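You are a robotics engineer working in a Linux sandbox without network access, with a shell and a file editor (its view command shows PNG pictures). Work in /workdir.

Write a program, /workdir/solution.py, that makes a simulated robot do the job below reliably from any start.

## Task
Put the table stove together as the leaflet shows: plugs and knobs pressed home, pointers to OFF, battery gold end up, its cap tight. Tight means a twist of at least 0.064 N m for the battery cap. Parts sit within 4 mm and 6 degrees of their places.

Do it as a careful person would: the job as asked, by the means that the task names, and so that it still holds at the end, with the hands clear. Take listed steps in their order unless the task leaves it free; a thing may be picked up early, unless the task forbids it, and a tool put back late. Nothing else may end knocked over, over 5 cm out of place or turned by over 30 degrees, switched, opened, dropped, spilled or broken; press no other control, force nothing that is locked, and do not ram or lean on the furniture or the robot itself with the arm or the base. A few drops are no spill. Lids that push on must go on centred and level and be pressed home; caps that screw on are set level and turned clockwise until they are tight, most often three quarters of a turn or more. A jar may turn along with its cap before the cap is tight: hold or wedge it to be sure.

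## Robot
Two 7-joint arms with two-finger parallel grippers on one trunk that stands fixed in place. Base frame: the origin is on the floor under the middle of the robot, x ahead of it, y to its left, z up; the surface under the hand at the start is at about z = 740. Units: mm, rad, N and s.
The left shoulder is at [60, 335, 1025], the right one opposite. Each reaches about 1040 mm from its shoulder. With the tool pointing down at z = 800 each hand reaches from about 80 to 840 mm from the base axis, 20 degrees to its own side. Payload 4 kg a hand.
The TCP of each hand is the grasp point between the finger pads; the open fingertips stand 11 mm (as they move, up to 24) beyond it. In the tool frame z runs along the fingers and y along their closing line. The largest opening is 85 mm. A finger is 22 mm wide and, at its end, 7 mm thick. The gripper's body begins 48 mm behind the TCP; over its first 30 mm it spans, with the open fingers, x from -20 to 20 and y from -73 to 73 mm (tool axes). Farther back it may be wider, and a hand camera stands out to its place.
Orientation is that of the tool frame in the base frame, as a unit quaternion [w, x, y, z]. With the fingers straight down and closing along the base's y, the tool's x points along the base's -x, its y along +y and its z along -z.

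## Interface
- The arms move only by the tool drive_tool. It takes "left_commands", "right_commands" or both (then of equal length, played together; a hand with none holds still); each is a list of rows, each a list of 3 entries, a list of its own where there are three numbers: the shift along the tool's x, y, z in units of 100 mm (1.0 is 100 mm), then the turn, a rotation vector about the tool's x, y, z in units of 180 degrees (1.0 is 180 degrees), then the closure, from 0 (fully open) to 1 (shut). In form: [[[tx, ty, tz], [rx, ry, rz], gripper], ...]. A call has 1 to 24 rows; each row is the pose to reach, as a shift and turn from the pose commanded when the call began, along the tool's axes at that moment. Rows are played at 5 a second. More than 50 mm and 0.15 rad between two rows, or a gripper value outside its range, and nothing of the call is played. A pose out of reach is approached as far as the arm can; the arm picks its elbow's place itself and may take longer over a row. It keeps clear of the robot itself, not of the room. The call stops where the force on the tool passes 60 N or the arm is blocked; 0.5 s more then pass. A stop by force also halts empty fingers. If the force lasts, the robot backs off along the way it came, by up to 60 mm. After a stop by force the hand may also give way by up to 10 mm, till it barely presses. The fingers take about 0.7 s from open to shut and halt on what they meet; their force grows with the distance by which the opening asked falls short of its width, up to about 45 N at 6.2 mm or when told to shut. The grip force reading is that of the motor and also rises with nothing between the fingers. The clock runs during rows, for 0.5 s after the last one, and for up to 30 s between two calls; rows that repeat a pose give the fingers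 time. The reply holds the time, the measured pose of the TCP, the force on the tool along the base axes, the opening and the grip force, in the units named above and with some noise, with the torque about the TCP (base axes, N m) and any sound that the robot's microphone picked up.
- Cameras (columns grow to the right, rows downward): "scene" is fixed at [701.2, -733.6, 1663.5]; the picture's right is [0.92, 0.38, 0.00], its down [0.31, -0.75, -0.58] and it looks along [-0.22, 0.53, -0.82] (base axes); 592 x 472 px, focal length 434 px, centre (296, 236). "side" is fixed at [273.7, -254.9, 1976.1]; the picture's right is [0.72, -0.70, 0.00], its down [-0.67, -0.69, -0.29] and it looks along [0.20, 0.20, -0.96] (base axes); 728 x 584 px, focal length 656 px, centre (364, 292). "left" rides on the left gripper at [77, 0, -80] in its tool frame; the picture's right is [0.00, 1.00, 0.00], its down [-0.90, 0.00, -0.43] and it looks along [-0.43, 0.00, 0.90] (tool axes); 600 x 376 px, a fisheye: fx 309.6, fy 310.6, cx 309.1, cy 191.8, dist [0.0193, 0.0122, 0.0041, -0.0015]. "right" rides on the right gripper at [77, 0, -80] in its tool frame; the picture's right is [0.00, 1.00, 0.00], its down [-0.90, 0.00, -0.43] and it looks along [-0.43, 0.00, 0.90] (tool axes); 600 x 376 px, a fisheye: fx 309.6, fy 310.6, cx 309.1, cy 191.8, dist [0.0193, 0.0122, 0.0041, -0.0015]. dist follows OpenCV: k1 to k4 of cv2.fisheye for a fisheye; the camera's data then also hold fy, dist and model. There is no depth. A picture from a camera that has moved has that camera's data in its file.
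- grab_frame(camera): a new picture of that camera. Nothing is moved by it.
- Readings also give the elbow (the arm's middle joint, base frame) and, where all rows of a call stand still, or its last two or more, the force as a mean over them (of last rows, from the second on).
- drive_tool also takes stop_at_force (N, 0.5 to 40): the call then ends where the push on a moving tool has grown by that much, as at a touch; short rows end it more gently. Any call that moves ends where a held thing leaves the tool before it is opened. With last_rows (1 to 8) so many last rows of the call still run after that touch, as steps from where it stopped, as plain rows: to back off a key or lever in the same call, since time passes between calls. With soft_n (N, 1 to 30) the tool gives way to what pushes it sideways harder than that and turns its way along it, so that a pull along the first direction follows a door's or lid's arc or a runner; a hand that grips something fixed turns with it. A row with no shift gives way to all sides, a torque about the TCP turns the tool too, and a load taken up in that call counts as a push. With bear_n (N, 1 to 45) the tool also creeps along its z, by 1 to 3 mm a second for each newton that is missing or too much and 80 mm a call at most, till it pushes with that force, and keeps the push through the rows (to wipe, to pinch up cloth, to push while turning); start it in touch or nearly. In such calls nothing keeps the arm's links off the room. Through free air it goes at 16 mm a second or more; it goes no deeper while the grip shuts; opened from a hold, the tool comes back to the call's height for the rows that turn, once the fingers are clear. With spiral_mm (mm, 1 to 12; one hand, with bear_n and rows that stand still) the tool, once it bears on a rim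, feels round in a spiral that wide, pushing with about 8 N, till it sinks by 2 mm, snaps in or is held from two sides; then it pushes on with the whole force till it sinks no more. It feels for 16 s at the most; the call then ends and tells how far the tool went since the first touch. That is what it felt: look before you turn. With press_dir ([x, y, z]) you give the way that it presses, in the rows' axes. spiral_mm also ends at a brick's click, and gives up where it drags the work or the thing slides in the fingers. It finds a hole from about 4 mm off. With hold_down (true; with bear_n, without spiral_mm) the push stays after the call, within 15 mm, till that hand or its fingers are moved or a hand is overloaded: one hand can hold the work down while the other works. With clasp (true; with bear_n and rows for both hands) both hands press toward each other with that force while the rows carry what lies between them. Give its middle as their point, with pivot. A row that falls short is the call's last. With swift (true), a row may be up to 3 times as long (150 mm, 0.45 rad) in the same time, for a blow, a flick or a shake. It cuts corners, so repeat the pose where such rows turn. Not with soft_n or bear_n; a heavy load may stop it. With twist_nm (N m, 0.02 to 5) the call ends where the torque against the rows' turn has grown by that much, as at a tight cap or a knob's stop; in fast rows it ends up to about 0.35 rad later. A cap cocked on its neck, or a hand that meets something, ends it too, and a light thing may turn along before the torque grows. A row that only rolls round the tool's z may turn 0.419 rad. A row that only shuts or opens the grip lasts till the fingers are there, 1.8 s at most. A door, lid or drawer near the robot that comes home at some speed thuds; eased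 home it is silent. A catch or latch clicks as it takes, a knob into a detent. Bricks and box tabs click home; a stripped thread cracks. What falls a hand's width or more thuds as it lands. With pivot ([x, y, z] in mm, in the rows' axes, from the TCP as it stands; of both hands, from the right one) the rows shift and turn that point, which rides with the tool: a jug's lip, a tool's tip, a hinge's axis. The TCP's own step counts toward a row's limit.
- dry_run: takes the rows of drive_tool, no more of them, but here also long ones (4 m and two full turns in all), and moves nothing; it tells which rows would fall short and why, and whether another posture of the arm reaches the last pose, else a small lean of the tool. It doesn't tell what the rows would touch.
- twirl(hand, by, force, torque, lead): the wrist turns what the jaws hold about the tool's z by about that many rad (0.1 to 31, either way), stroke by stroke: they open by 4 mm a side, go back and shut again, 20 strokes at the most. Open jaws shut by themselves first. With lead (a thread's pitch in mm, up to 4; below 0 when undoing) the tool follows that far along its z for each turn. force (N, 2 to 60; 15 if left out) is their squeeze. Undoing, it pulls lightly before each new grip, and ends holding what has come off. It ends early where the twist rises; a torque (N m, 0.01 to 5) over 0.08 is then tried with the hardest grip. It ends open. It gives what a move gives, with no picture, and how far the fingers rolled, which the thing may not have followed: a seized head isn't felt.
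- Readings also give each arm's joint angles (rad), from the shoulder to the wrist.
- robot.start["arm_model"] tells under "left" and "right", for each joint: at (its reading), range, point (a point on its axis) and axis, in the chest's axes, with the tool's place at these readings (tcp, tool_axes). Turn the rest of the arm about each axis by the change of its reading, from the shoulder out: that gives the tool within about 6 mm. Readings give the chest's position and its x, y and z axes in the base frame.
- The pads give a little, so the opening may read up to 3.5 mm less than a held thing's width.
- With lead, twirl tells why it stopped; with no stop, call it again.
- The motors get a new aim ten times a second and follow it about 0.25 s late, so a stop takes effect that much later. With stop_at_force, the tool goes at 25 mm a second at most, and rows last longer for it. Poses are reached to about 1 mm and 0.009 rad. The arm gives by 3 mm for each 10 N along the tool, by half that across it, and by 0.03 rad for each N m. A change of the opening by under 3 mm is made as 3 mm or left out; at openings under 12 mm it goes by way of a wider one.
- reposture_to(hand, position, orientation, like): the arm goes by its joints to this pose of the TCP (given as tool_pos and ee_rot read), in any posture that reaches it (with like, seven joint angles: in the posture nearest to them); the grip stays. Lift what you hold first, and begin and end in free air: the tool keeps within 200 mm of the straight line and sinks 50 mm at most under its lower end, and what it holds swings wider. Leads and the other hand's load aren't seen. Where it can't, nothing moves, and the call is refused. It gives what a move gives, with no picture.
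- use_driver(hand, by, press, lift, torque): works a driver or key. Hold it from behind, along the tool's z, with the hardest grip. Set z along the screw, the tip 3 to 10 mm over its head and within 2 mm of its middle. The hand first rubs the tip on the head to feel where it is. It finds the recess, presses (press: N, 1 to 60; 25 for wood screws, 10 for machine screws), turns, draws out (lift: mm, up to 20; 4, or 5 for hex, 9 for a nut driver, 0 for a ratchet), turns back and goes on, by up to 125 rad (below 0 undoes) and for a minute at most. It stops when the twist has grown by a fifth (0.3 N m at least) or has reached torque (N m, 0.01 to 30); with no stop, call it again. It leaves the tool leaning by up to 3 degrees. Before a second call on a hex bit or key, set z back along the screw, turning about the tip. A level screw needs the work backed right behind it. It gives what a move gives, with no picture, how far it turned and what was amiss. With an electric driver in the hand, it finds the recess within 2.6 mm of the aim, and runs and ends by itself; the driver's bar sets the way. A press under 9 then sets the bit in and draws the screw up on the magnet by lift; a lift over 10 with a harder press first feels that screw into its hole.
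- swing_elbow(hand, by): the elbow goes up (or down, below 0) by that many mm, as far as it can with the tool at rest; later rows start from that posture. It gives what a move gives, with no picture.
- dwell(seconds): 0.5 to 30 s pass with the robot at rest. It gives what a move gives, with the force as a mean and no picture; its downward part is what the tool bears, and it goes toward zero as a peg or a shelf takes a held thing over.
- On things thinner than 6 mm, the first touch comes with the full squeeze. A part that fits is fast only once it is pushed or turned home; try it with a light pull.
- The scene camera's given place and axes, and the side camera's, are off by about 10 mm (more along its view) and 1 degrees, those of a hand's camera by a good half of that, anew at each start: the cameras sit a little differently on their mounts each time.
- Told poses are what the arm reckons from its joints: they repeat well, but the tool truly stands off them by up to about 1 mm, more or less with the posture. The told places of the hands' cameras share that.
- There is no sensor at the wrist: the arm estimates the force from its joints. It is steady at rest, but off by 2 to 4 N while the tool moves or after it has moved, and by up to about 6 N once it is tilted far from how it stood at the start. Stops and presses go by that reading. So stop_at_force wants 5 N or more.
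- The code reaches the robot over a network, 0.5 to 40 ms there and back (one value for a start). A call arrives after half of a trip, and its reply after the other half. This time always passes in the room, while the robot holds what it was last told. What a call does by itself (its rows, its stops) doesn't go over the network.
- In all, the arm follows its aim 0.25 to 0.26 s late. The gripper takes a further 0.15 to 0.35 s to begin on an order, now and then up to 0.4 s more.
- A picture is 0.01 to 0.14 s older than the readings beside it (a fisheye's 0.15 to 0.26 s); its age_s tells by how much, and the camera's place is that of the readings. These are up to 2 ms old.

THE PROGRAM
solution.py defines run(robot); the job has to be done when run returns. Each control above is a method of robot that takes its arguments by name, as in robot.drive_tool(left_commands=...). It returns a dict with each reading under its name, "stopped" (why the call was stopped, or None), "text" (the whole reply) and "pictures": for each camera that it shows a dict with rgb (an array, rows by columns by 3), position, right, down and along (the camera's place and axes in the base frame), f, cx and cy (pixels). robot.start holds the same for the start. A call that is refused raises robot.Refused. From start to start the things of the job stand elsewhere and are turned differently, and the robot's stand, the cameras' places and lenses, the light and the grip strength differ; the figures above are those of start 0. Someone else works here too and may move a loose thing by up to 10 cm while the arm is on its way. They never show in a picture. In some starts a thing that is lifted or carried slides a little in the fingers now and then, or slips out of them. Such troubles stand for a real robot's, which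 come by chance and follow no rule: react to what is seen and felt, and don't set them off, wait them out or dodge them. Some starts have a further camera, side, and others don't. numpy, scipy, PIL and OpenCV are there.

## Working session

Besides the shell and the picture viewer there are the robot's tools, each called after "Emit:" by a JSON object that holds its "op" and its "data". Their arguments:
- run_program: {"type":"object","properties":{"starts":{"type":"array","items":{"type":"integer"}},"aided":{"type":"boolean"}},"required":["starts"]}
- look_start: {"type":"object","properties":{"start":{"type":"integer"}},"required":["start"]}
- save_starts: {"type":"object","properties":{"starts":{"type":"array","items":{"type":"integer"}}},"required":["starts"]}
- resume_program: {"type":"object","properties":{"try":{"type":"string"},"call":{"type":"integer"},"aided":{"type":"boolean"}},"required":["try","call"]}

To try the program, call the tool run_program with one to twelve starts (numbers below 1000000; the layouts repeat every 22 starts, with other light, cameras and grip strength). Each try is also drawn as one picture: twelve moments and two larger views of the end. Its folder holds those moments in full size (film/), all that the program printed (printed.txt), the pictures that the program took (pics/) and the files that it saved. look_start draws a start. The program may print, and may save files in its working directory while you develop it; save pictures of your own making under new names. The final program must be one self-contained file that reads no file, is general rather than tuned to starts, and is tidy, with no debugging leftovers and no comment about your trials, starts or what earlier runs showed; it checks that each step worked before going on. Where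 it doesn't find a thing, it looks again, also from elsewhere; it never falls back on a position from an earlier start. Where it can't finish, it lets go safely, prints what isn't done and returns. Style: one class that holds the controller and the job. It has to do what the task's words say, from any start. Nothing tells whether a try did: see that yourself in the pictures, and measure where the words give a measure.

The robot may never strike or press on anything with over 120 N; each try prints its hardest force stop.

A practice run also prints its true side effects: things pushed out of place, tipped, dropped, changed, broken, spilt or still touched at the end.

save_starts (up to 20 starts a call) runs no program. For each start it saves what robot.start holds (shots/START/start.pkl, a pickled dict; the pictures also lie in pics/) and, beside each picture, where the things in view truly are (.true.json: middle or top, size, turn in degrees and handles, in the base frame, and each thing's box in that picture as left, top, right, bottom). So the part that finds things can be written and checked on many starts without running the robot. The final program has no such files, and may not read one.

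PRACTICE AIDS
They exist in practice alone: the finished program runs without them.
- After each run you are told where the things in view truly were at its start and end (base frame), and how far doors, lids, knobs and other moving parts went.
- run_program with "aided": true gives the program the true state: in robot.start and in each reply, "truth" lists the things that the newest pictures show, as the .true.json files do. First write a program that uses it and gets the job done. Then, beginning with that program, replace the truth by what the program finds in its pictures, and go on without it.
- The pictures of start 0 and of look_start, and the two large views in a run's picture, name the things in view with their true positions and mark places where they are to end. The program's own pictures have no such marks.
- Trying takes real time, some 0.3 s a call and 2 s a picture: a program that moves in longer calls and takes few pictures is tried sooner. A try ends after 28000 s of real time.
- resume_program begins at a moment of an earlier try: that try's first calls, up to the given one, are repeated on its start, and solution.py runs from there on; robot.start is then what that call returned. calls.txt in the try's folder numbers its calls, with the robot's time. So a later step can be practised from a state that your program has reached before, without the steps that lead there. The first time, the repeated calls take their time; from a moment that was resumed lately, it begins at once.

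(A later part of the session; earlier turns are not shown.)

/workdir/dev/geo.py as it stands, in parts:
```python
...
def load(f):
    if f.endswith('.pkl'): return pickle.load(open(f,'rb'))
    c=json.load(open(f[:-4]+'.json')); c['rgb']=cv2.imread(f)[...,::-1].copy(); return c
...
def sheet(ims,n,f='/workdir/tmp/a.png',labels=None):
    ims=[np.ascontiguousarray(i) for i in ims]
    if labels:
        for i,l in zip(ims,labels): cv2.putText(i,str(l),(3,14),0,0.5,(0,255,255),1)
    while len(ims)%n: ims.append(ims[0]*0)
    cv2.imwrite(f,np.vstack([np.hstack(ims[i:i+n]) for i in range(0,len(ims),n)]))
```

```bash
cd /workdir; ls runs | tail -6; grep -h stop runs/0{16,17,18,19,20,21}*/log.txt | head -5
```

```text
016_start10
016_start17
016_start25
016_start38
016_start5
016_start6grep: runs/017*/log.txt: No such file or directory
grep: runs/018*/log.txt: No such file or directory
grep: runs/019*/log.txt: No such file or directory
grep: runs/020*/log.txt: No such file or directory
grep: runs/021*/log.txt: No such file or directory
```

```bash
cd /workdir; ls; ls dev runs
```

```text
dev
pics
runs
shots
solution.py
start0
tmp
dev:
ba0.py
ba1.py
base.py
e1.py
e2.py
e3.py
e4.py
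e5.py
e6.py
e7.py
e8.py
e9.py
ex.py
fing.py
fit.py
geo.py
m7.npy
m7b.npy
meas1.py
seg0.py
views7.pkl

runs:
003_start0
004_start7
005_start7
006_start7
007_start7
008_start7
009_start7
010_start7
011_start7
012_start7
013_start7
014_start7
015_start7
016_start10
016_start17
016_start25
016_start38
016_start5
016_start6
```

```bash
cd /workdir; cat dev/base.py; cat dev/ex.py; cat dev/geo.py
```

```text
import json, pickle, time
import numpy as np, cv2
from scipy.spatial.transform import Rotation as Rot
SH={'left':np.array([60,330,1025.]),'right':np.array([60,-330,1025.])}
def aim(az,pitch=0.0,roll=0.0):
    """az: side the camera is on. pitch>0 leans the fingers toward the camera's side"""
    c,s=np.cos(az),np.sin(az)
    return np.array([[c,s,0],[s,-c,0],[0,0,-1.]])@Rot.from_rotvec([roll,pitch,0]).as_matrix()
CAM=np.array([77,0,-80.]); LOOK=np.array([-0.431,0,0.9023])
class B:
    def __init__(s,robot):
        s.r=robot; s.last=robot.start; s.grip={}; s.ang={}; s.log=open('log.txt','w'); s.cmd={h:s.meas(h) for h in SH}; s.cnt={h:1 for h in SH}
        for h in SH:
            w=s.last[h+'_gripper_width']
            s.grip[h]=1.0 if s.last[h+'_grasp_force']>10 else float(np.clip(1-w/85,0,1))
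            p,R=s.meas(h); d=p-SH[h]
            g=np.arctan2(d[1],d[0])+s.last[h+'_joint angles'][6]*(-1 if h=='left' else 1)
            a=np.arctan2(R[1,0],R[0,0]); s.ang[h]=np.array([a+2*np.pi*np.round((g-a)/2/np.pi),0,0])
    def meas(s,h):
        q=s.last[h+'_ee_rot']
        return np.array(s.last[h+'_tool_pos'],float),Rot.from_quat([q[1],q[2],q[3],q[0]]).as_matrix()
    def say(s,*a): print(*a,file=s.log,flush=True)
    def st(s,h,tag=''):
        l=s.last
        e=Rot.from_matrix(s.meas(h)[1]@aim(*s.ang[h]).T).as_rotvec().round(3)
        s.say(tag,'t=%.1f'%l['time_s'],l[h+'_tool_pos'],e,'F',l[h+'_force'],'T',l[h+'_wrist_torque'],'w',l[h+'_gripper_width'],l[h+'_grasp_force'],(l['stopped'] or '').split('; the commanded')[0],s.extra())
    def extra(s):
        return ' | '.join(x for x in s.last['text'].split('\n') if not x.startswith(('time_s','left_','right_','chest','truth','left joints','right joints','stopped')))
    def rows(s,h,poses,**kw):
        p0,R0=s.cmd[h]
        rows=[[(R0.T@(p-p0)/100).tolist(),(Rot.from_matrix(R0.T@R).as_rotvec()/np.pi).tolist(),float(g)] for p,R,g in poses]
        s.last=s.r.drive_tool(**{h+'_commands':rows},**kw)
        p,R,s.grip[h]=poses[-1]; pm,Rm=s.meas(h)
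        if 'bear_n' in kw or 'soft_n' in kw: p=pm; s.cnt[h]=0
        elif s.last['stopped']:
            d=(p-p0)/(np.linalg.norm(p-p0)+1e-9); p=p0+d*(d@(pm-p0)); s.cnt[h]=min(2,s.cnt[h])
        elif np.linalg.norm(s.last[h+'_force'])<5:
            if np.linalg.norm(pm-p)>3: s.cnt[h]=0
            s.cnt[h]+=1; k=1/s.cnt[h]
            p=p+k*(pm-p); R=R@Rot.from_rotvec(k*Rot.from_matrix(R.T@Rm).as_rotvec()).as_matrix()
        s.cmd[h]=(p,R)
        return s.last
    def sync(s,h): s.cmd[h]=s.meas(h); s.cnt[h]=0
    def still(s,h,n=1,w=None,**kw):
        if w is not None: s.grip[h]=float(np.clip(1-w/85,0,1))
        s.last=s.r.drive_tool(**{h+'_commands':[[[0,0,0],[0,0,0],s.grip[h]]]*n},**kw)
        if kw: s.sync(h)
    def move(s,h,p=None,ang=None,w=None,step=40,rstep=0.13,hold=0,**kw):
        p0,R0=s.cmd[h]; a0=s.ang[h]
        p=p0 if p is None else np.array(p,float)
        a=a0 if ang is None else np.array((list(np.atleast_1d(ang))+[0,0])[:3],float)
        g=s.grip[h] if w is None else float(np.clip(1-w/85,0,1))
        n=int(max(1,np.ceil(np.linalg.norm(p-p0)/step),np.ceil(np.linalg.norm(a-a0)/rstep)))
        P=[(p0+(p-p0)*k/n,aim(*(a0+(a-a0)*k/n)),g) for k in range(1,n+1)]
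        P+=[P[-1]]*hold
        for i in range(0,len(P),24):
            s.rows(h,P[i:i+24],**kw)
            if s.last['stopped']: break
        s.ang[h]=a
        return s.last
    def via(s,h,p,ang=None,z=920,**kw):
        p0=s.cmd[h][0]
        if p0[2]<z-5: s.move(h,[p0[0],p0[1],z])
        s.move(h,[p[0],p[1],max(z,p[2])],ang,**kw)
        if p[2]<z: s.move(h,p)
    def look(s,h,target,dist,ang,name=None):
        R=aim(*ang); s.move(h,np.array(target)-R@(CAM+LOOK*dist),ang,hold=1)
        return s.pic(h,name)
    def pic(s,h,name=None):
        r=s.r.grab_frame(camera=h); c=r['pictures'][h]
        if name:
            d=dict(c); d['truth']=r.get('truth'); d['read']={k:v for k,v in s.last.items() if k not in('pictures','text','truth')}; d['keys']=list(r)
            pickle.dump(d,open(name+'.pkl','wb'))
        return c

def tip(w): return np.sqrt(56**2-(w/2-6.5)**2)-31.8
def pick(b,h,xy,dia,ztip,az,pitch=0,side=None,z0=740,w=None,roll=0,shown=True):
    w=w or min(85,dia+16); R=aim(az,pitch,roll)
    p=np.array([*xy,ztip+11*abs(np.sin(pitch))])-R[:,2]*tip(dia)
    b.via(h,p-R[:,2]*50,(az,pitch,roll),w=w); b.still(h,2); b.pic(h,f'{side}_hover')
    b.move(h,p,step=8,stop_at_force=8); b.st(h,f'{side} down')
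    b.still(h,2,0); b.st(h,'shut'); b.pic(h,f'{side}_held0')
    b.move(h,p+[0,0,40],step=10)
    if shown: show(b,h,side)
    return p-[*xy,z0]
def show(b,h,side):
    b.via(h,[480,160,965],(1.57,*b.ang[h][1:])); b.look('right',[480,160,935],175,(-1.57,-1.125)); b.pic('right',f'{side}_side'); b.pic(h,f'{side}_held1')
    b.still(h,3); b.st(h,'up')
    b.move('right',b.cmd['right'][0]+[0,-200,100])
def put(b,h,seat,off,az0,az,dia,n,drop=22):
    p=np.array(seat)+Rot.from_euler('z',az-az0).apply(off)
    b.via(h,p+[0,0,drop],(az,*b.ang[h][1:]),z=940); b.still(h,2)
    b.move(h,p-[0,0,12],step=2,stop_at_force=8); b.st(h,f'{n} put foot z %.1f'%(b.meas(h)[0][2]-off[2]))
def letgo(b,h,dia,n,key=None):
    b.still(h,2,min(85,dia+14)); b.move(h,b.cmd[h][0]+[0,0,60],hold=2); c=b.pic(h,n+'_after')
    t=b.r.grab_frame(camera=h)['truth']; t=t['things'] if isinstance(t,dict) else t
    b.say([(x['name'],x['centre'],x['tilt'],x['yaw'],x['foot_top_z']) for x in t if x['centre'][2]>795 and (key or n) in x['name']])
J=[570,120.5]
import numpy as np, cv2, pickle, json
def load(f):
    if f.endswith('.pkl'): return pickle.load(open(f,'rb'))
    c=json.load(open(f[:-4]+'.json')); c['rgb']=cv2.imread(f)[...,::-1].copy(); return c
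def axes(c): return np.array([c['right'],c['down'],c['along']],float)
def proj(c,P):
    P=np.asarray(P,float); X=(P-np.array(c['position']))@axes(c).T
    if 'dist' not in c: return np.stack([c['cx']+c['f']*X[...,0]/X[...,2],c['cy']+c['f']*X[...,1]/X[...,2]],-1)
    r=np.hypot(X[...,0],X[...,1])+1e-9; t=np.arctan2(r,X[...,2]); k=c['dist']; t2=t*t
    d=t*(1+t2*(k[0]+t2*(k[1]+t2*(k[2]+t2*k[3]))))/r
    return np.stack([c['cx']+c['f']*X[...,0]*d,c['cy']+c['fy']*X[...,1]*d],-1)
def ray(c,uv):
    uv=np.asarray(uv,float)
    x=(uv[...,0]-c['cx'])/c['f']; y=(uv[...,1]-c['cy'])/c.get('fy',c['f'])
    if 'dist' not in c: v=np.stack([x,y,np.ones_like(x)],-1); v/=np.linalg.norm(v,axis=-1,keepdims=True); return v@axes(c)
    d=np.hypot(x,y)+1e-9; t=d.copy(); k=c['dist']
    for _ in range(8): t2=t*t; t=d/(1+t2*(k[0]+t2*(k[1]+t2*(k[2]+t2*k[3]))))
    return np.stack([x/d*np.sin(t),y/d*np.sin(t),np.cos(t)],-1)@axes(c)
def onz(c,uv,z):
    d=ray(c,uv); p=np.array(c['position']); return p+d*((z-p[2])/d[...,2])[...,None]
def tri(obs):
    rs=[(np.array(c['position']),ray(c,uv)) for c,uv in obs]
    A=sum(np.eye(3)-np.outer(d,d) for p,d in rs); b=sum((np.eye(3)-np.outer(d,d))@p for p,d in rs)
    return np.linalg.solve(A,b)
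def crop(c,P,half,out=400):
    u,v=proj(c,P); s=out/(2*half*c['f']/np.linalg.norm(np.array(P)-c['position']))
    M=np.array([[s,0,out/2-s*u],[0,s,out/2-s*v]])
    return cv2.warpAffine(c['rgb'][...,::-1].copy(),M,(out,out),flags=cv2.INTER_CUBIC)
def gamma(im,g=0.6): return (255*(im/255.)**g).astype(np.uint8)
def sheet(ims,n,f='/workdir/tmp/a.png',labels=None):
    ims=[np.ascontiguousarray(i) for i in ims]
    if labels:
        for i,l in zip(ims,labels): cv2.putText(i,str(l),(3,14),0,0.5,(0,255,255),1)
    while len(ims)%n: ims.append(ims[0]*0)
    cv2.imwrite(f,np.vstack([np.hstack(ims[i:i+n]) for i in range(0,len(ims),n)]))
```

```bash
cd /workdir; cat dev/fit.py; cat dev/fing.py; cat dev/e9.py; cat dev/e7.py; cat dev/e8.py
```

```text
from geo import *
from scipy.optimize import least_squares
from scipy.spatial.transform import Rotation as Rot
def remount(c,m):
    A=axes(c); d=dict(c); d['position']=np.array(c['position'])+m[:3]@A
    A=Rot.from_rotvec(m[3:]).as_matrix()@A
    d['right'],d['down'],d['along']=A; return d
def prep(c):
    if 'im' not in c: c['im']=cv2.GaussianBlur(c['rgb'].astype(np.float32),(0,0),0.6)
    return c['im']
def samp(im,uv):
    return cv2.remap(im,uv[...,0].astype(np.float32),uv[...,1].astype(np.float32),cv2.INTER_CUBIC,borderMode=cv2.BORDER_REPLICATE)
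def search(c,P,T,w,pol=None):
    uv=proj(c,P); t=proj(c,P+0.1*T)-uv; t/=np.linalg.norm(t,axis=1,keepdims=True)+1e-9; n=t[:,::-1]*[1,-1]
    s=np.arange(-w-1,w+1.01,0.5); v=samp(prep(c),uv[:,None]+n[:,None]*s[None,:,None])
    g=np.linalg.norm(v[:,2:]-v[:,:-2],axis=2) if pol is None else (v[:,2:]-v[:,:-2])@np.array(pol); s=s[1:-1]
    peak=(g[:,1:-1]>=g[:,:-2])&(g[:,1:-1]>=g[:,2:])
    k=np.argmax(g[:,1:-1]*peak*np.exp(-0.5*(s[1:-1]/w)**2),1)+1; i=np.arange(len(k))
    a,b,d=g[i,k-1],g[i,k],g[i,k+1]
    off=s[k]+0.5*np.clip(0.5*(a-d)/(a-2*b+d-1e-6),-1,1)
    H,W=c['rgb'].shape[:2]
    ok=(uv[:,0]>3)&(uv[:,0]<W-4)&(uv[:,1]>3)&(uv[:,1]<H-4)&peak[i,k-1]
    return uv+n*off[:,None],n,ok*np.clip((b-2)/10,0,1)
def arc(C,r,a):
    P=np.array(C)+np.stack([r*np.cos(a),r*np.sin(a),0*a],1); return P,np.stack([-np.sin(a),np.cos(a),0*a],1)
def seg(a,b,n):
    a=np.array(a,float);b=np.array(b,float); t=(np.arange(n)+.5)/n; return a+t[:,None]*(b-a),np.tile((b-a)/np.linalg.norm(b-a),(n,1))
def cat(L): return np.vstack([l[0] for l in L]),np.vstack([l[1] for l in L])
FULL=np.linspace(0,2*np.pi,40,endpoint=False); HALF=np.linspace(-1.4,1.4,20)
def toward(c,C): return np.arctan2(c['position'][1]-C[1],c['position'][0]-C[0])
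def overlay(c,P,C,half,out=300,g=0.7):
    im=gamma(crop(c,C,half,out),g); u=proj(c,C); s=out/(2*half*c['f']/np.linalg.norm(np.array(C)-c['position']))
    for q in (proj(c,P)-u)*s+out/2:
        if abs(q).max()<2000: cv2.circle(im,(int(q[0]*16),int(q[1]*16)),12,(0,255,0),-1,cv2.LINE_AA,4)
    return im
class Out: pass
def gn(res,x,f_scale=1.,n=2,**k):
    x=np.array(x,float)
    for _ in range(n):
        r=res(x); J=np.stack([(res(x+1e-3*e)-r)/1e-3 for e in np.eye(len(x))],1); d=np.zeros(len(x))
        for _ in range(6):
            w=1/(1+((r+J@d)/f_scale)**2); d=-np.linalg.solve(J.T@(J*w[:,None])+1e-3*np.eye(len(x)),J.T@(w*r))
        x+=d
    o=Out(); o.x=x; o.fun=res(x); return o
from fit import *
import glob
def tip(w): return np.sqrt(56**2-(w/2-6.5)**2)-31.8
def toolcam(c,h):
    q=c['read'][h+'_ee_rot']; R=Rot.from_quat([q[1],q[2],q[3],q[0]]).as_matrix(); p=np.array(c['read'][h+'_tool_pos'])
    return R.T@(np.array(c['position'])-p),axes(c)@R
def fmodel(w,which='ABD'):
    L=[];t=tip(w)
    for s in (1,-1):
        y=s*w/2
        E={'A':([9,y,t],[-9,y,t],10),'B':([-11,y,t-2],[-11,y,t-30],14),'D':([11,y+s*6.5,t],[11,y+s*1,t],5)}
        for k in which:
            P,T=seg(*E[k]); L.append((P,T*s))
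    return cat(L)
if __name__=='__main__':
  M=np.load('m7b.npy'); ims=[]
  for j,h in enumerate(('left','right')):
    V=[load(f) for f in sorted(glob.glob(f'../runs/005_start7/{h}*.pkl'))]
    tc=[toolcam(c,h) for c in V]
    print(np.mean([t[0] for t in tc],0).round(2),np.std([t[0] for t in tc],0).round(2),np.mean([t[1] for t in tc],0).round(4).tolist(),M[j].round(2))
    for c in V:
        c['position']=np.array([76.8,0,-80.]); c['right'],c['down'],c['along']=np.array([[0,1,0],[-.9025,0,-.4305],[-.4305,0,.9025]]); prep(c)
    for c in V[2:5]+V[-4:]:
        w=c['read'][h+'_gripper_width']
        if w<10: continue
        P,T=fmodel(w); x=M[j][:3]
        for win in (5,3,2,2):
            q,n,wt=search(remount(c,np.r_[x,M[j][3:]]),P,T,win,[-.5,-.5,-.5])
            r=gn(lambda x:wt*((proj(remount(c,np.r_[x,M[j][3:]]),P)-q)*n).sum(1),x,win/3); x=r.x
        print(h,w,x.round(2),np.std(r.fun).round(2),wt.mean().round(2))
        if len(ims)<4*j+4 and (w<80 or len(ims)%4 in(0,3)): ims.append(overlay(remount(c,np.r_[x,M[j][3:]]),P,[0,w/2,tip(w)-10],25,300))
  sheet(ims,4)
def run(robot):
    b=B(robot)
    T=robot.start['truth']; T=T['things'] if isinstance(T,dict) else T
    rng=np.random.default_rng(int(T[1]['centre'][0]))
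    b.move('right',[330,-560,1060],1.57)
    for h,sg in (('left',1),('right',-1)):
        for i,(x,y,z,az,pt) in enumerate([(380,480,1040,-1.57,.25),(660,480,1030,-1.57,.25),(700,130,1020,-0.5,.4),(520,110,1000,0.9,.3),(370,150,1040,-1.57,.25),(560,110,990,-2.7,.25)]):
            b.move(h,[x,y*sg,z],(az*sg,pt),hold=3); b.st(h,'survey'); b.pic(h,f's_{h}{i}')
        mine=[t for t in T if t['name']!='table stove' and (t['centre'][1]-40)*sg>0]
        mine.sort(key=lambda t:np.arctan2(t['centre'][1]*sg,t['centre'][0]-520))
        for i,t in enumerate(mine):
            c=np.array(t['centre']); d=(c-SH[h])[:2]; r=np.linalg.norm(d); a=np.arctan2(d[1],d[0])
            pitch=float(np.arcsin(np.clip((r-670)/310,0,0.5))); big=t['size'][0]>100
            az=a+rng.uniform(-2.3,2.3) if pitch==0 and c[0]<720 else a if pitch else a-sg*1.57
            R=aim(az,pitch); z=890 if big else 850
            p=np.r_[c[:2],z-24]-R[:,2]*24
            b.via(h,p,(az,pitch),z=890,w=min(85,t['size'][0]+18)); b.still(h,2); b.st(h,t['name']); b.pic(h,'h_%s_%s_%d'%(h,t['name'].replace(' ','-'),i))
        b.via(h,[330,560*sg,1060],(-1.57*sg,0),w=85)
def straight(b,h,fmax,zmin,dz=3):
    for k in range(16):
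        F=np.array(b.last[h+'_mean force']) if k else np.zeros(3)
        d=np.r_[0.2*F[:2]+0.2*dz*np.array([-.93,.36])*(F[2]>3),-dz]; R=b.meas(h)[1]
        b.last=b.r.drive_tool(left_commands=[[(R.T@d/100).tolist(),[0,0,0],b.grip[h]]]*3); b.st(h,'push')
        if b.last[h+'_force'][2]>fmax or b.meas(h)[0][2]<zmin or 'heard' in b.last['text']: break
    b.last=b.r.drive_tool(left_commands=[[[0,0,-0.01*dz*(k+1)*i/4],[0,0,0],1] for i in range(1,5)]); b.sync(h); b.st(h,'up')
def run(robot):
    b=B(robot); h='left'
    straight(b,h,50,836)
    b.still(h,2,22); b.move(h,b.cmd[h][0]+[0,0,40],0); b.still(h,2,0)
    b.move(h,[612.6,121+1.5,864],step=5); b.move(h,[612.6,121+1.5,850],step=2,stop_at_force=6); b.st(h,'touch')
    straight(b,h,51,850)
    b.move(h,[612.6,121,875]); b.still(h,2,22); b.move(h,[612.6,121,840],step=5); b.still(h,2,0)
    for k in range(3):
        b.last=robot.drive_tool(left_commands=[[[0,0,-0.015],[0,0,0],1]]*3); b.st(h,'pull')
def run(robot):
    b=B(robot); h='left'
    b.still(h,3,bear_n=8,spiral_mm=4); b.st(h,'spiral')
    T=np.array([445.6,-179.6,0])
    def height():
        b.sync(h); b.still(h,2,44); R=b.meas(h)[1]; a=np.arctan2(R[1,0],R[0,0]); b.ang[h][0]=a
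        b.move(h,T+[0,0,885],step=8); b.move(h,ang=0.0); b.still(h,2,0); b.move(h,T+[0,0,855],step=2,stop_at_force=6); z=b.meas(h)[0][2]-23.8; b.say('top',z)
        b.move(h,T+[0,0,885]); b.still(h,2,44); b.move(h,T+[0,0,z-12+23.5],step=8)
    height()
    for k in range(6):
        b.last=robot.twirl(hand=h,by=4.5,force=20,torque=0.12,lead=1.5); b.st(h,'twirl')
        height()
```

```bash
cd /workdir; for s in 5 6 10 17 25 38; do echo == $s; ls runs/016_start$s | tr '\n' ' '; echo; grep -v "\] w [0-9.]* [0-9.]*  $" runs/016_start$s/log.txt | cut -c1-260 | head -5; done; cat dev/seg0.py; cat dev/ba1.py
```

```text
== 5
calls.txt film film.png h_left_big-burner-cap_3.pkl h_left_big-burner-head_1.pkl h_left_burner-throat_0.pkl h_left_chrome-knob-ring_7.pkl h_left_drip-tray_5.pkl h_left_ignition-battery_6.pkl h_left_round-pan-rest_4.pkl h_left_simmer-cap_2.pkl h_left_spark-plug_8.pkl h_right_burner-throat_0.pkl h_right_chrome-knob-ring_5.pkl h_right_drip-tray_4.pkl h_right_round-pan-rest_3.pkl h_right_small-burner-cap_2.pkl h_right_small-burner-head_1.pkl log.txt pics printed.txt s_left0.pkl s_left1.pkl s_left2.pkl s_left3.pkl s_left4.pkl s_left5.pkl s_right0.pkl s_right1.pkl s_right2.pkl s_right3.pkl s_right4.pkl s_right5.pkl solution.py 
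== 6
calls.txt film film.png h_left_big-burner-cap_2.pkl h_left_big-burner-head_1.pkl h_left_burner-throat_0.pkl h_left_chrome-knob-ring_4.pkl h_left_drip-tray_5.pkl h_left_ignition-battery_6.pkl h_left_round-pan-rest_3.pkl h_left_spark-plug_7.pkl h_right_burner-throat_1.pkl h_right_chrome-knob-ring_6.pkl h_right_drip-tray_5.pkl h_right_round-pan-rest_4.pkl h_right_simmer-cap_0.pkl h_right_small-burner-cap_3.pkl h_right_small-burner-head_2.pkl log.txt pics printed.txt s_left0.pkl s_left1.pkl s_left2.pkl s_left3.pkl s_left4.pkl s_left5.pkl s_right0.pkl s_right1.pkl s_right2.pkl s_right3.pkl s_right4.pkl s_right5.pkl solution.py 
== 10
calls.txt film film.png h_left_big-burner-cap_0.pkl h_left_burner-throat_1.pkl h_left_chrome-knob-ring_4.pkl h_left_drip-tray_3.pkl h_left_round-pan-rest_2.pkl h_right_big-burner-head_1.pkl h_right_burner-throat_0.pkl h_right_chrome-knob-ring_8.pkl h_right_drip-tray_7.pkl h_right_ignition-battery_6.pkl h_right_round-pan-rest_5.pkl h_right_simmer-cap_2.pkl h_right_small-burner-cap_4.pkl h_right_small-burner-head_3.pkl h_right_spark-plug_9.pkl log.txt pics printed.txt s_left0.pkl s_left1.pkl s_left2.pkl s_left3.pkl s_left4.pkl s_left5.pkl s_right0.pkl s_right1.pkl s_right2.pkl s_right3.pkl s_right4.pkl s_right5.pkl solution.py 
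== 17
calls.txt film film.png h_left_big-burner-cap_2.pkl h_left_big-burner-head_1.pkl h_left_burner-throat_0.pkl h_left_chrome-knob-ring_4.pkl h_left_drip-tray_5.pkl h_left_round-pan-rest_3.pkl h_left_spark-plug_6.pkl h_right_burner-throat_1.pkl h_right_chrome-knob-ring_7.pkl h_right_drip-tray_5.pkl h_right_ignition-battery_6.pkl h_right_round-pan-rest_4.pkl h_right_simmer-cap_2.pkl h_right_small-burner-cap_3.pkl h_right_small-burner-head_0.pkl log.txt pics printed.txt s_left0.pkl s_left1.pkl s_left2.pkl s_left3.pkl s_left4.pkl s_left5.pkl s_right0.pkl s_right1.pkl s_right2.pkl s_right3.pkl s_right4.pkl s_right5.pkl solution.py 
== 25
calls.txt film film.png h_left_big-burner-cap_3.pkl h_left_big-burner-head_2.pkl h_left_burner-throat_0.pkl h_left_chrome-knob-ring_6.pkl h_left_drip-tray_5.pkl h_left_ignition-battery_8.pkl h_left_round-pan-rest_4.pkl h_left_simmer-cap_1.pkl h_left_spark-plug_7.pkl h_right_burner-throat_1.pkl h_right_chrome-knob-ring_5.pkl h_right_drip-tray_3.pkl h_right_round-pan-rest_2.pkl h_right_small-burner-cap_4.pkl h_right_small-burner-head_0.pkl log.txt pics printed.txt s_left0.pkl s_left1.pkl s_left2.pkl s_left3.pkl s_left4.pkl s_left5.pkl s_right0.pkl s_right1.pkl s_right2.pkl s_right3.pkl s_right4.pkl s_right5.pkl solution.py 
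== 38
calls.txt film film.png h_left_big-burner-cap_3.pkl h_left_big-burner-head_1.pkl h_left_burner-throat_0.pkl h_left_chrome-knob-ring_6.pkl h_left_drip-tray_5.pkl h_left_round-pan-rest_4.pkl h_left_simmer-cap_2.pkl h_left_spark-plug_7.pkl h_right_burner-throat_2.pkl h_right_chrome-knob-ring_6.pkl h_right_drip-tray_5.pkl h_right_ignition-battery_0.pkl h_right_round-pan-rest_4.pkl h_right_small-burner-cap_3.pkl h_right_small-burner-head_1.pkl log.txt pics printed.txt s_left0.pkl s_left1.pkl s_left2.pkl s_left3.pkl s_left4.pkl s_left5.pkl s_right0.pkl s_right1.pkl s_right2.pkl s_right3.pkl s_right4.pkl s_right5.pkl solution.py 
from geo import *
import glob
def things(s):
    T={}
    for f in glob.glob(f'/workdir/shots/{s}/pics/*.true.json'):
        for t in json.load(open(f))['things']: T[(t['name'],tuple(t['centre']))]=t
    return list(T.values())
if __name__=='__main__':
  ims=[]
  for s,h in [(3,'left'),(10,'right'),(25,'left'),(38,'right')]:
    c=load(f'../shots/{s}/pics/000_{h}.png'); st=[t for t in things(s) if t['name']=='table stove'][0]['centre']
    uv=np.stack(np.meshgrid(np.arange(600),np.arange(376)),-1); P=onz(c,uv,740); Q=onz(c,uv,802)
    m=((abs(Q[...,0]-st[0])>140)|(abs(Q[...,1]-st[1]-12)>240))&(P[...,0]>280)&(P[...,0]<800)&(abs(P[...,1])<600)&(uv[...,1]<240)
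    l=np.log(cv2.GaussianBlur(c['rgb'].astype(np.float32),(0,0),0.8)+8); t=np.median(l[m],0); l-=t
    print(np.exp(t).round())
    f=lambda x:cv2.applyColorMap(np.clip(128+x,0,255).astype(np.uint8),cv2.COLORMAP_TURBO)
    ims+=[c['rgb'][...,::-1],f(128*l[...,1]),f(200*(l[...,0]-l[...,2]))]
  sheet(ims,3)
from fit import *
import glob,sys
V=[(f.split('/')[-1][:-4],load(f)) for f in sorted(glob.glob('../runs/005_start7/*.pkl')) if '_w' not in f]
G0=dict(Z=801,jx=30,jx2=30,jy=120.7,jy2=-120.7,jr=8.9,jh=14,sx=-98,sx2=-98,sy=45,sy2=-45,sr=11,sh=6,tx=-95,ty=-180.5,tr=11,th=36,hx=71,hx2=71,hy1=113,hy2=-113,hr=5,e0=-130,e1=130,e2=-230,e3=230,f=0,cx=0,cy=0)
K=list(G0)
def model(g,c0):
    L=[];O=np.array([540,0,g['Z']])
    def cyl(x,y,r,h):
        C=O+[g[x],g[y],0]; C0=np.array([540+G0[x],G0[y],801]); a=toward(c0,C0)
        d=np.hypot(*(C0-c0['position'])[:2])
        if d>30: L.append(arc(C,r,a+HALF*.9)); L.append(arc(C+[0,0,h],r,a+np.pi+HALF))
        else: L.append(arc(C+[0,0,h],r,FULL))
    cyl('jx','jy',g['jr'],g['jh']);cyl('jx2','jy2',g['jr'],g['jh']); cyl('sx','sy',g['sr'],g['sh']);cyl('sx2','sy2',g['sr'],g['sh'])
    cyl('tx','ty',g['tr'],g['th']); cyl('hx','hy1',g['hr'],0);cyl('hx2','hy2',g['hr'],0)
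    return cat(L)
m=np.load('m7.npy')/[1,1,1,.01,.01,.01]
nv=len(V); ng=len(K)
x=np.r_[m.ravel(),[G0[k] for k in K],np.zeros(3*nv)]
def cam(x,i):
    n,c=V[i]; g=dict(zip(K,x[12:]))
    d=remount(c,(x[:6] if n[0]=='l' else x[6:12])*[1,1,1,.01,.01,.01]); d['position']=d['position']+x[12+ng+3*i:][:3]
    d['f']=c['f']+g['f'];d['fy']=c['fy']+g['f'];d['cx']=c['cx']+g['cx'];d['cy']=c['cy']+g['cy'];return d
for w in [5,3,2,2]:
    g=dict(zip(K,x[12:])); obs=[]
    for i,(n,c) in enumerate(V):
        prep(c); P,T=model(g,c); q,nn,wt=search(cam(x,i),P,T,w,[0,0,-1.5])
        wt=wt*~((q[:,1]>235)&((q[:,0]<215)|(q[:,0]>400))); obs.append((q,nn,wt))
    def res(x):
        g=dict(zip(K,x[12:]))
        return np.concatenate([wt*((proj(cam(x,i),model(g,V[i][1])[0])-q)*nn).sum(1) for i,(q,nn,wt) in enumerate(obs)]+[x[12+ng:]*0.3]*6+[np.array([g['f'],g['cx'],g['cy']])*float(sys.argv[1])])
    r=gn(res,x,loss='soft_l1',f_scale=w/3,n=1); x=r.x
    print(w,np.median(abs(r.fun[r.fun!=0])).round(2),(r.fun!=0).sum(),end='; ')
print(x[:12].round(2),dict(zip(K,x[12:].round(2).tolist())))
print([(V[i][0],x[12+ng+3*i:][:3].round(1).tolist()) for i in range(nv)])
np.save('m7b.npy',x[:12].reshape(2,6)*[1,1,1,.01,.01,.01])
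pickle.dump({V[i][0]:cam(x,i) for i in range(nv)},open('views7.pkl','wb'))
```

```bash
cd /workdir/dev; python -c "
from geo import *
ims=[load(f'../runs/016_start5/s_{h}{i}.pkl')['rgb'][...,::-1] for i in range(6) for h in ('left','right')]
sheet(ims,3,labels=[f'{h}{i}' for i in range(6) for h in ('left','right')])
c=load('../runs/016_start5/s_left0.pkl'); print({k:v for k,v in c.items() if k not in('rgb','truth')}); t=c['truth']; print(type(t)); print(t if not isinstance(t,dict) else t['things'][:3])
" | cut -c1-2500
```

```text
{'position': array([ 379.7,  424.3, 1136. ]), 'right': array([-1.    , -0.0023,  0.0028]), 'down': array([-0.0016,  0.9806,  0.1959]), 'along': array([-0.0032,  0.1959, -0.9806]), 'f': 309.6, 'cx': 309.1, 'cy': 191.8, 'fy': 310.6, 'dist': array([ 0.0193,  0.0122,  0.0041, -0.0015]), 'model': 'fisheye', 'age_s': 0.213, 'read': {'stopped': None, 'time_s': 7.1, 'left_tool_pos': [380.5, 479.7, 1039.9], 'left_ee_rot': [0.089, 0.702, -0.701, 0.086], 'left_force': [-0.3, -1.1, 0.7], 'left_mean force': [-0.28, -0.97, 0.53], 'left_wrist_torque': [0.04, -0.01, -0.21], 'left_gripper_width': 85.2, 'left_grasp_force': 0.1, 'left_joint angles': [-0.646, 0.223, -0.037, 1.655, -0.195, 1.412, 2.224], 'left_elbow': [131.1, 389.9, 1435.0], 'right_tool_pos': [329.3, -560.4, 1060.3], 'right_ee_rot': [-0.001, 0.709, 0.705, 0.0], 'right_force': [1.0, -0.1, 1.4], 'right_mean force': [1.01, -0.13, 1.43], 'right_wrist_torque': [-0.03, 0.02, 0.08], 'right_gripper_width': 85.2, 'right_grasp_force': 0.1, 'right_joint angles': [-0.749, 0.119, -0.044, 1.688, 0.007, 1.337, 2.269], 'right_elbow': [92.1, -367.3, 1442.9], "left joints allow a turn about the tool's z of": [0.873, -6.109], 'chest position': [-0.0, 0.0, 1025.0], 'chest axes': [[1.0, 0.0, 0.0], [0.0, 1.0, 0.0], [0.0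, 0.0, 1.0]]}, 'keys': ['stopped', 'text', 'taken', 'truth', 'pictures']}
<class 'list'>
[{'name': 'table stove', 'centre': [480.0, 30.0, 789.0], 'size': [485.0, 260.0, 98.0], 'yaw': -90.0, 'tilt': 0, 'foot_top_z': [740.0, 838.0]}, {'name': 'burner throat', 'centre': [714.0, 56.0, 754.0], 'size': [38.0, 38.0, 28.0], 'yaw': 15.0, 'tilt': 0, 'foot_top_z': [740.0, 768.0]}, {'name': 'drip tray', 'centre': [342.0, 458.0, 746.0], 'size': [150.0, 150.0, 13.0], 'yaw': -108.0, 'tilt': 0, 'foot_top_z': [740.0, 753.0]}, {'name': 'big burner head', 'centre': [680.0, 179.0, 751.0], 'size': [70.0, 70.0, 23.0], 'yaw': -99.0, 'tilt': 0, 'foot_top_z': [740.0, 763.0]}, {'name': 'big burner cap', 'centre': [695.0, 312.0, 746.0], 'size': [68.0, 68.0, 13.0], 'yaw': -69.0, 'tilt': 0, 'foot_top_z': [740.0, 753.0]}, {'name': 'round pan rest', 'centre': [605.0, 491.0, 772.0], 'size': [168.0, 168.0, 64.0], 'yaw': -76.0, 'tilt': 0, 'foot_top_z': [740.0, 804.0]}, {'name': 'chrome knob ring', 'centre': [286.0, 168.0, 743.0], 'size': [46.0, 46.0, 7.0], 'yaw': -88.0, 'tilt': 0, 'foot_top_z': [740.0, 747.0]}, {'name': 'burner throat', 'centre': [776.0, -187.0, 754.0], 'size': [38.0, 38.0, 28.0], 'yaw': -160.0, 'tilt': 0, 'foot_top_z': [740.0, 768.0]}, {'name': 'drip tray', 'centre': [277.0, -324.0, 746.0], 'size': [150.0, 150.0, 13.0], 'yaw': 177.0, 'tilt': 0, 'foot_top_z': [740.0, 753.0]}, {'name': 'small burner head', 'centre': [684.0, -151.0, 751.0], 'size': [54.0, 54.0, 23.0], 'yaw': 126.0, 'tilt': 0, 'foot_top_z': [740.0, 763.0]}, {'name': 'small burner cap', 'centre': [671.0, -313.0, 746.0], 'size': [52.0, 52.0, 13.0], 'yaw': -18.0, 'tilt': 0, 'foot_top_z': [740.0, 753.0]}, {'name': 'round pan rest', 'centre': [520.0, -368.0, 772.0], 'size': [168.0, 168.0, 64.0], 'yaw': -99.0, 'tilt': 0, 'foot_top_z':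 [740.0, 804.0]}, {'name': 'chrome knob ring', 'centre': [296.0, -102.0, 743.0], 'size': [46.0, 46.0, 7.0], 'yaw': 113.0, 'tilt': 0, 'foot_top_z': [740.0, 747.0]}, {'name': 'simmer cap', 'centre': [772.0, 333.0, 749.0], 'size': [28.0, 28.0, 18.0], 'yaw': -70.0, 'tilt': 0, 'foot_top_z': [740.0, 758.0]}, {'name': 'ignition battery', 'centre': [268.0, 338.0, 765.0], 'size': [14.0, 14.0, 50.0], 'yaw': 81.0, 'tilt': 0, 'foot_top_z': [740.0, 790.0]}, {'name': 'spark plug', 'centre': [296.0, 85.0, 770.0], 'size': [8.0, 8.0, 50.0], 'yaw': -89.0, 'tilt': 0, 'foot_top_z': [745.0, 795.0]}]
```

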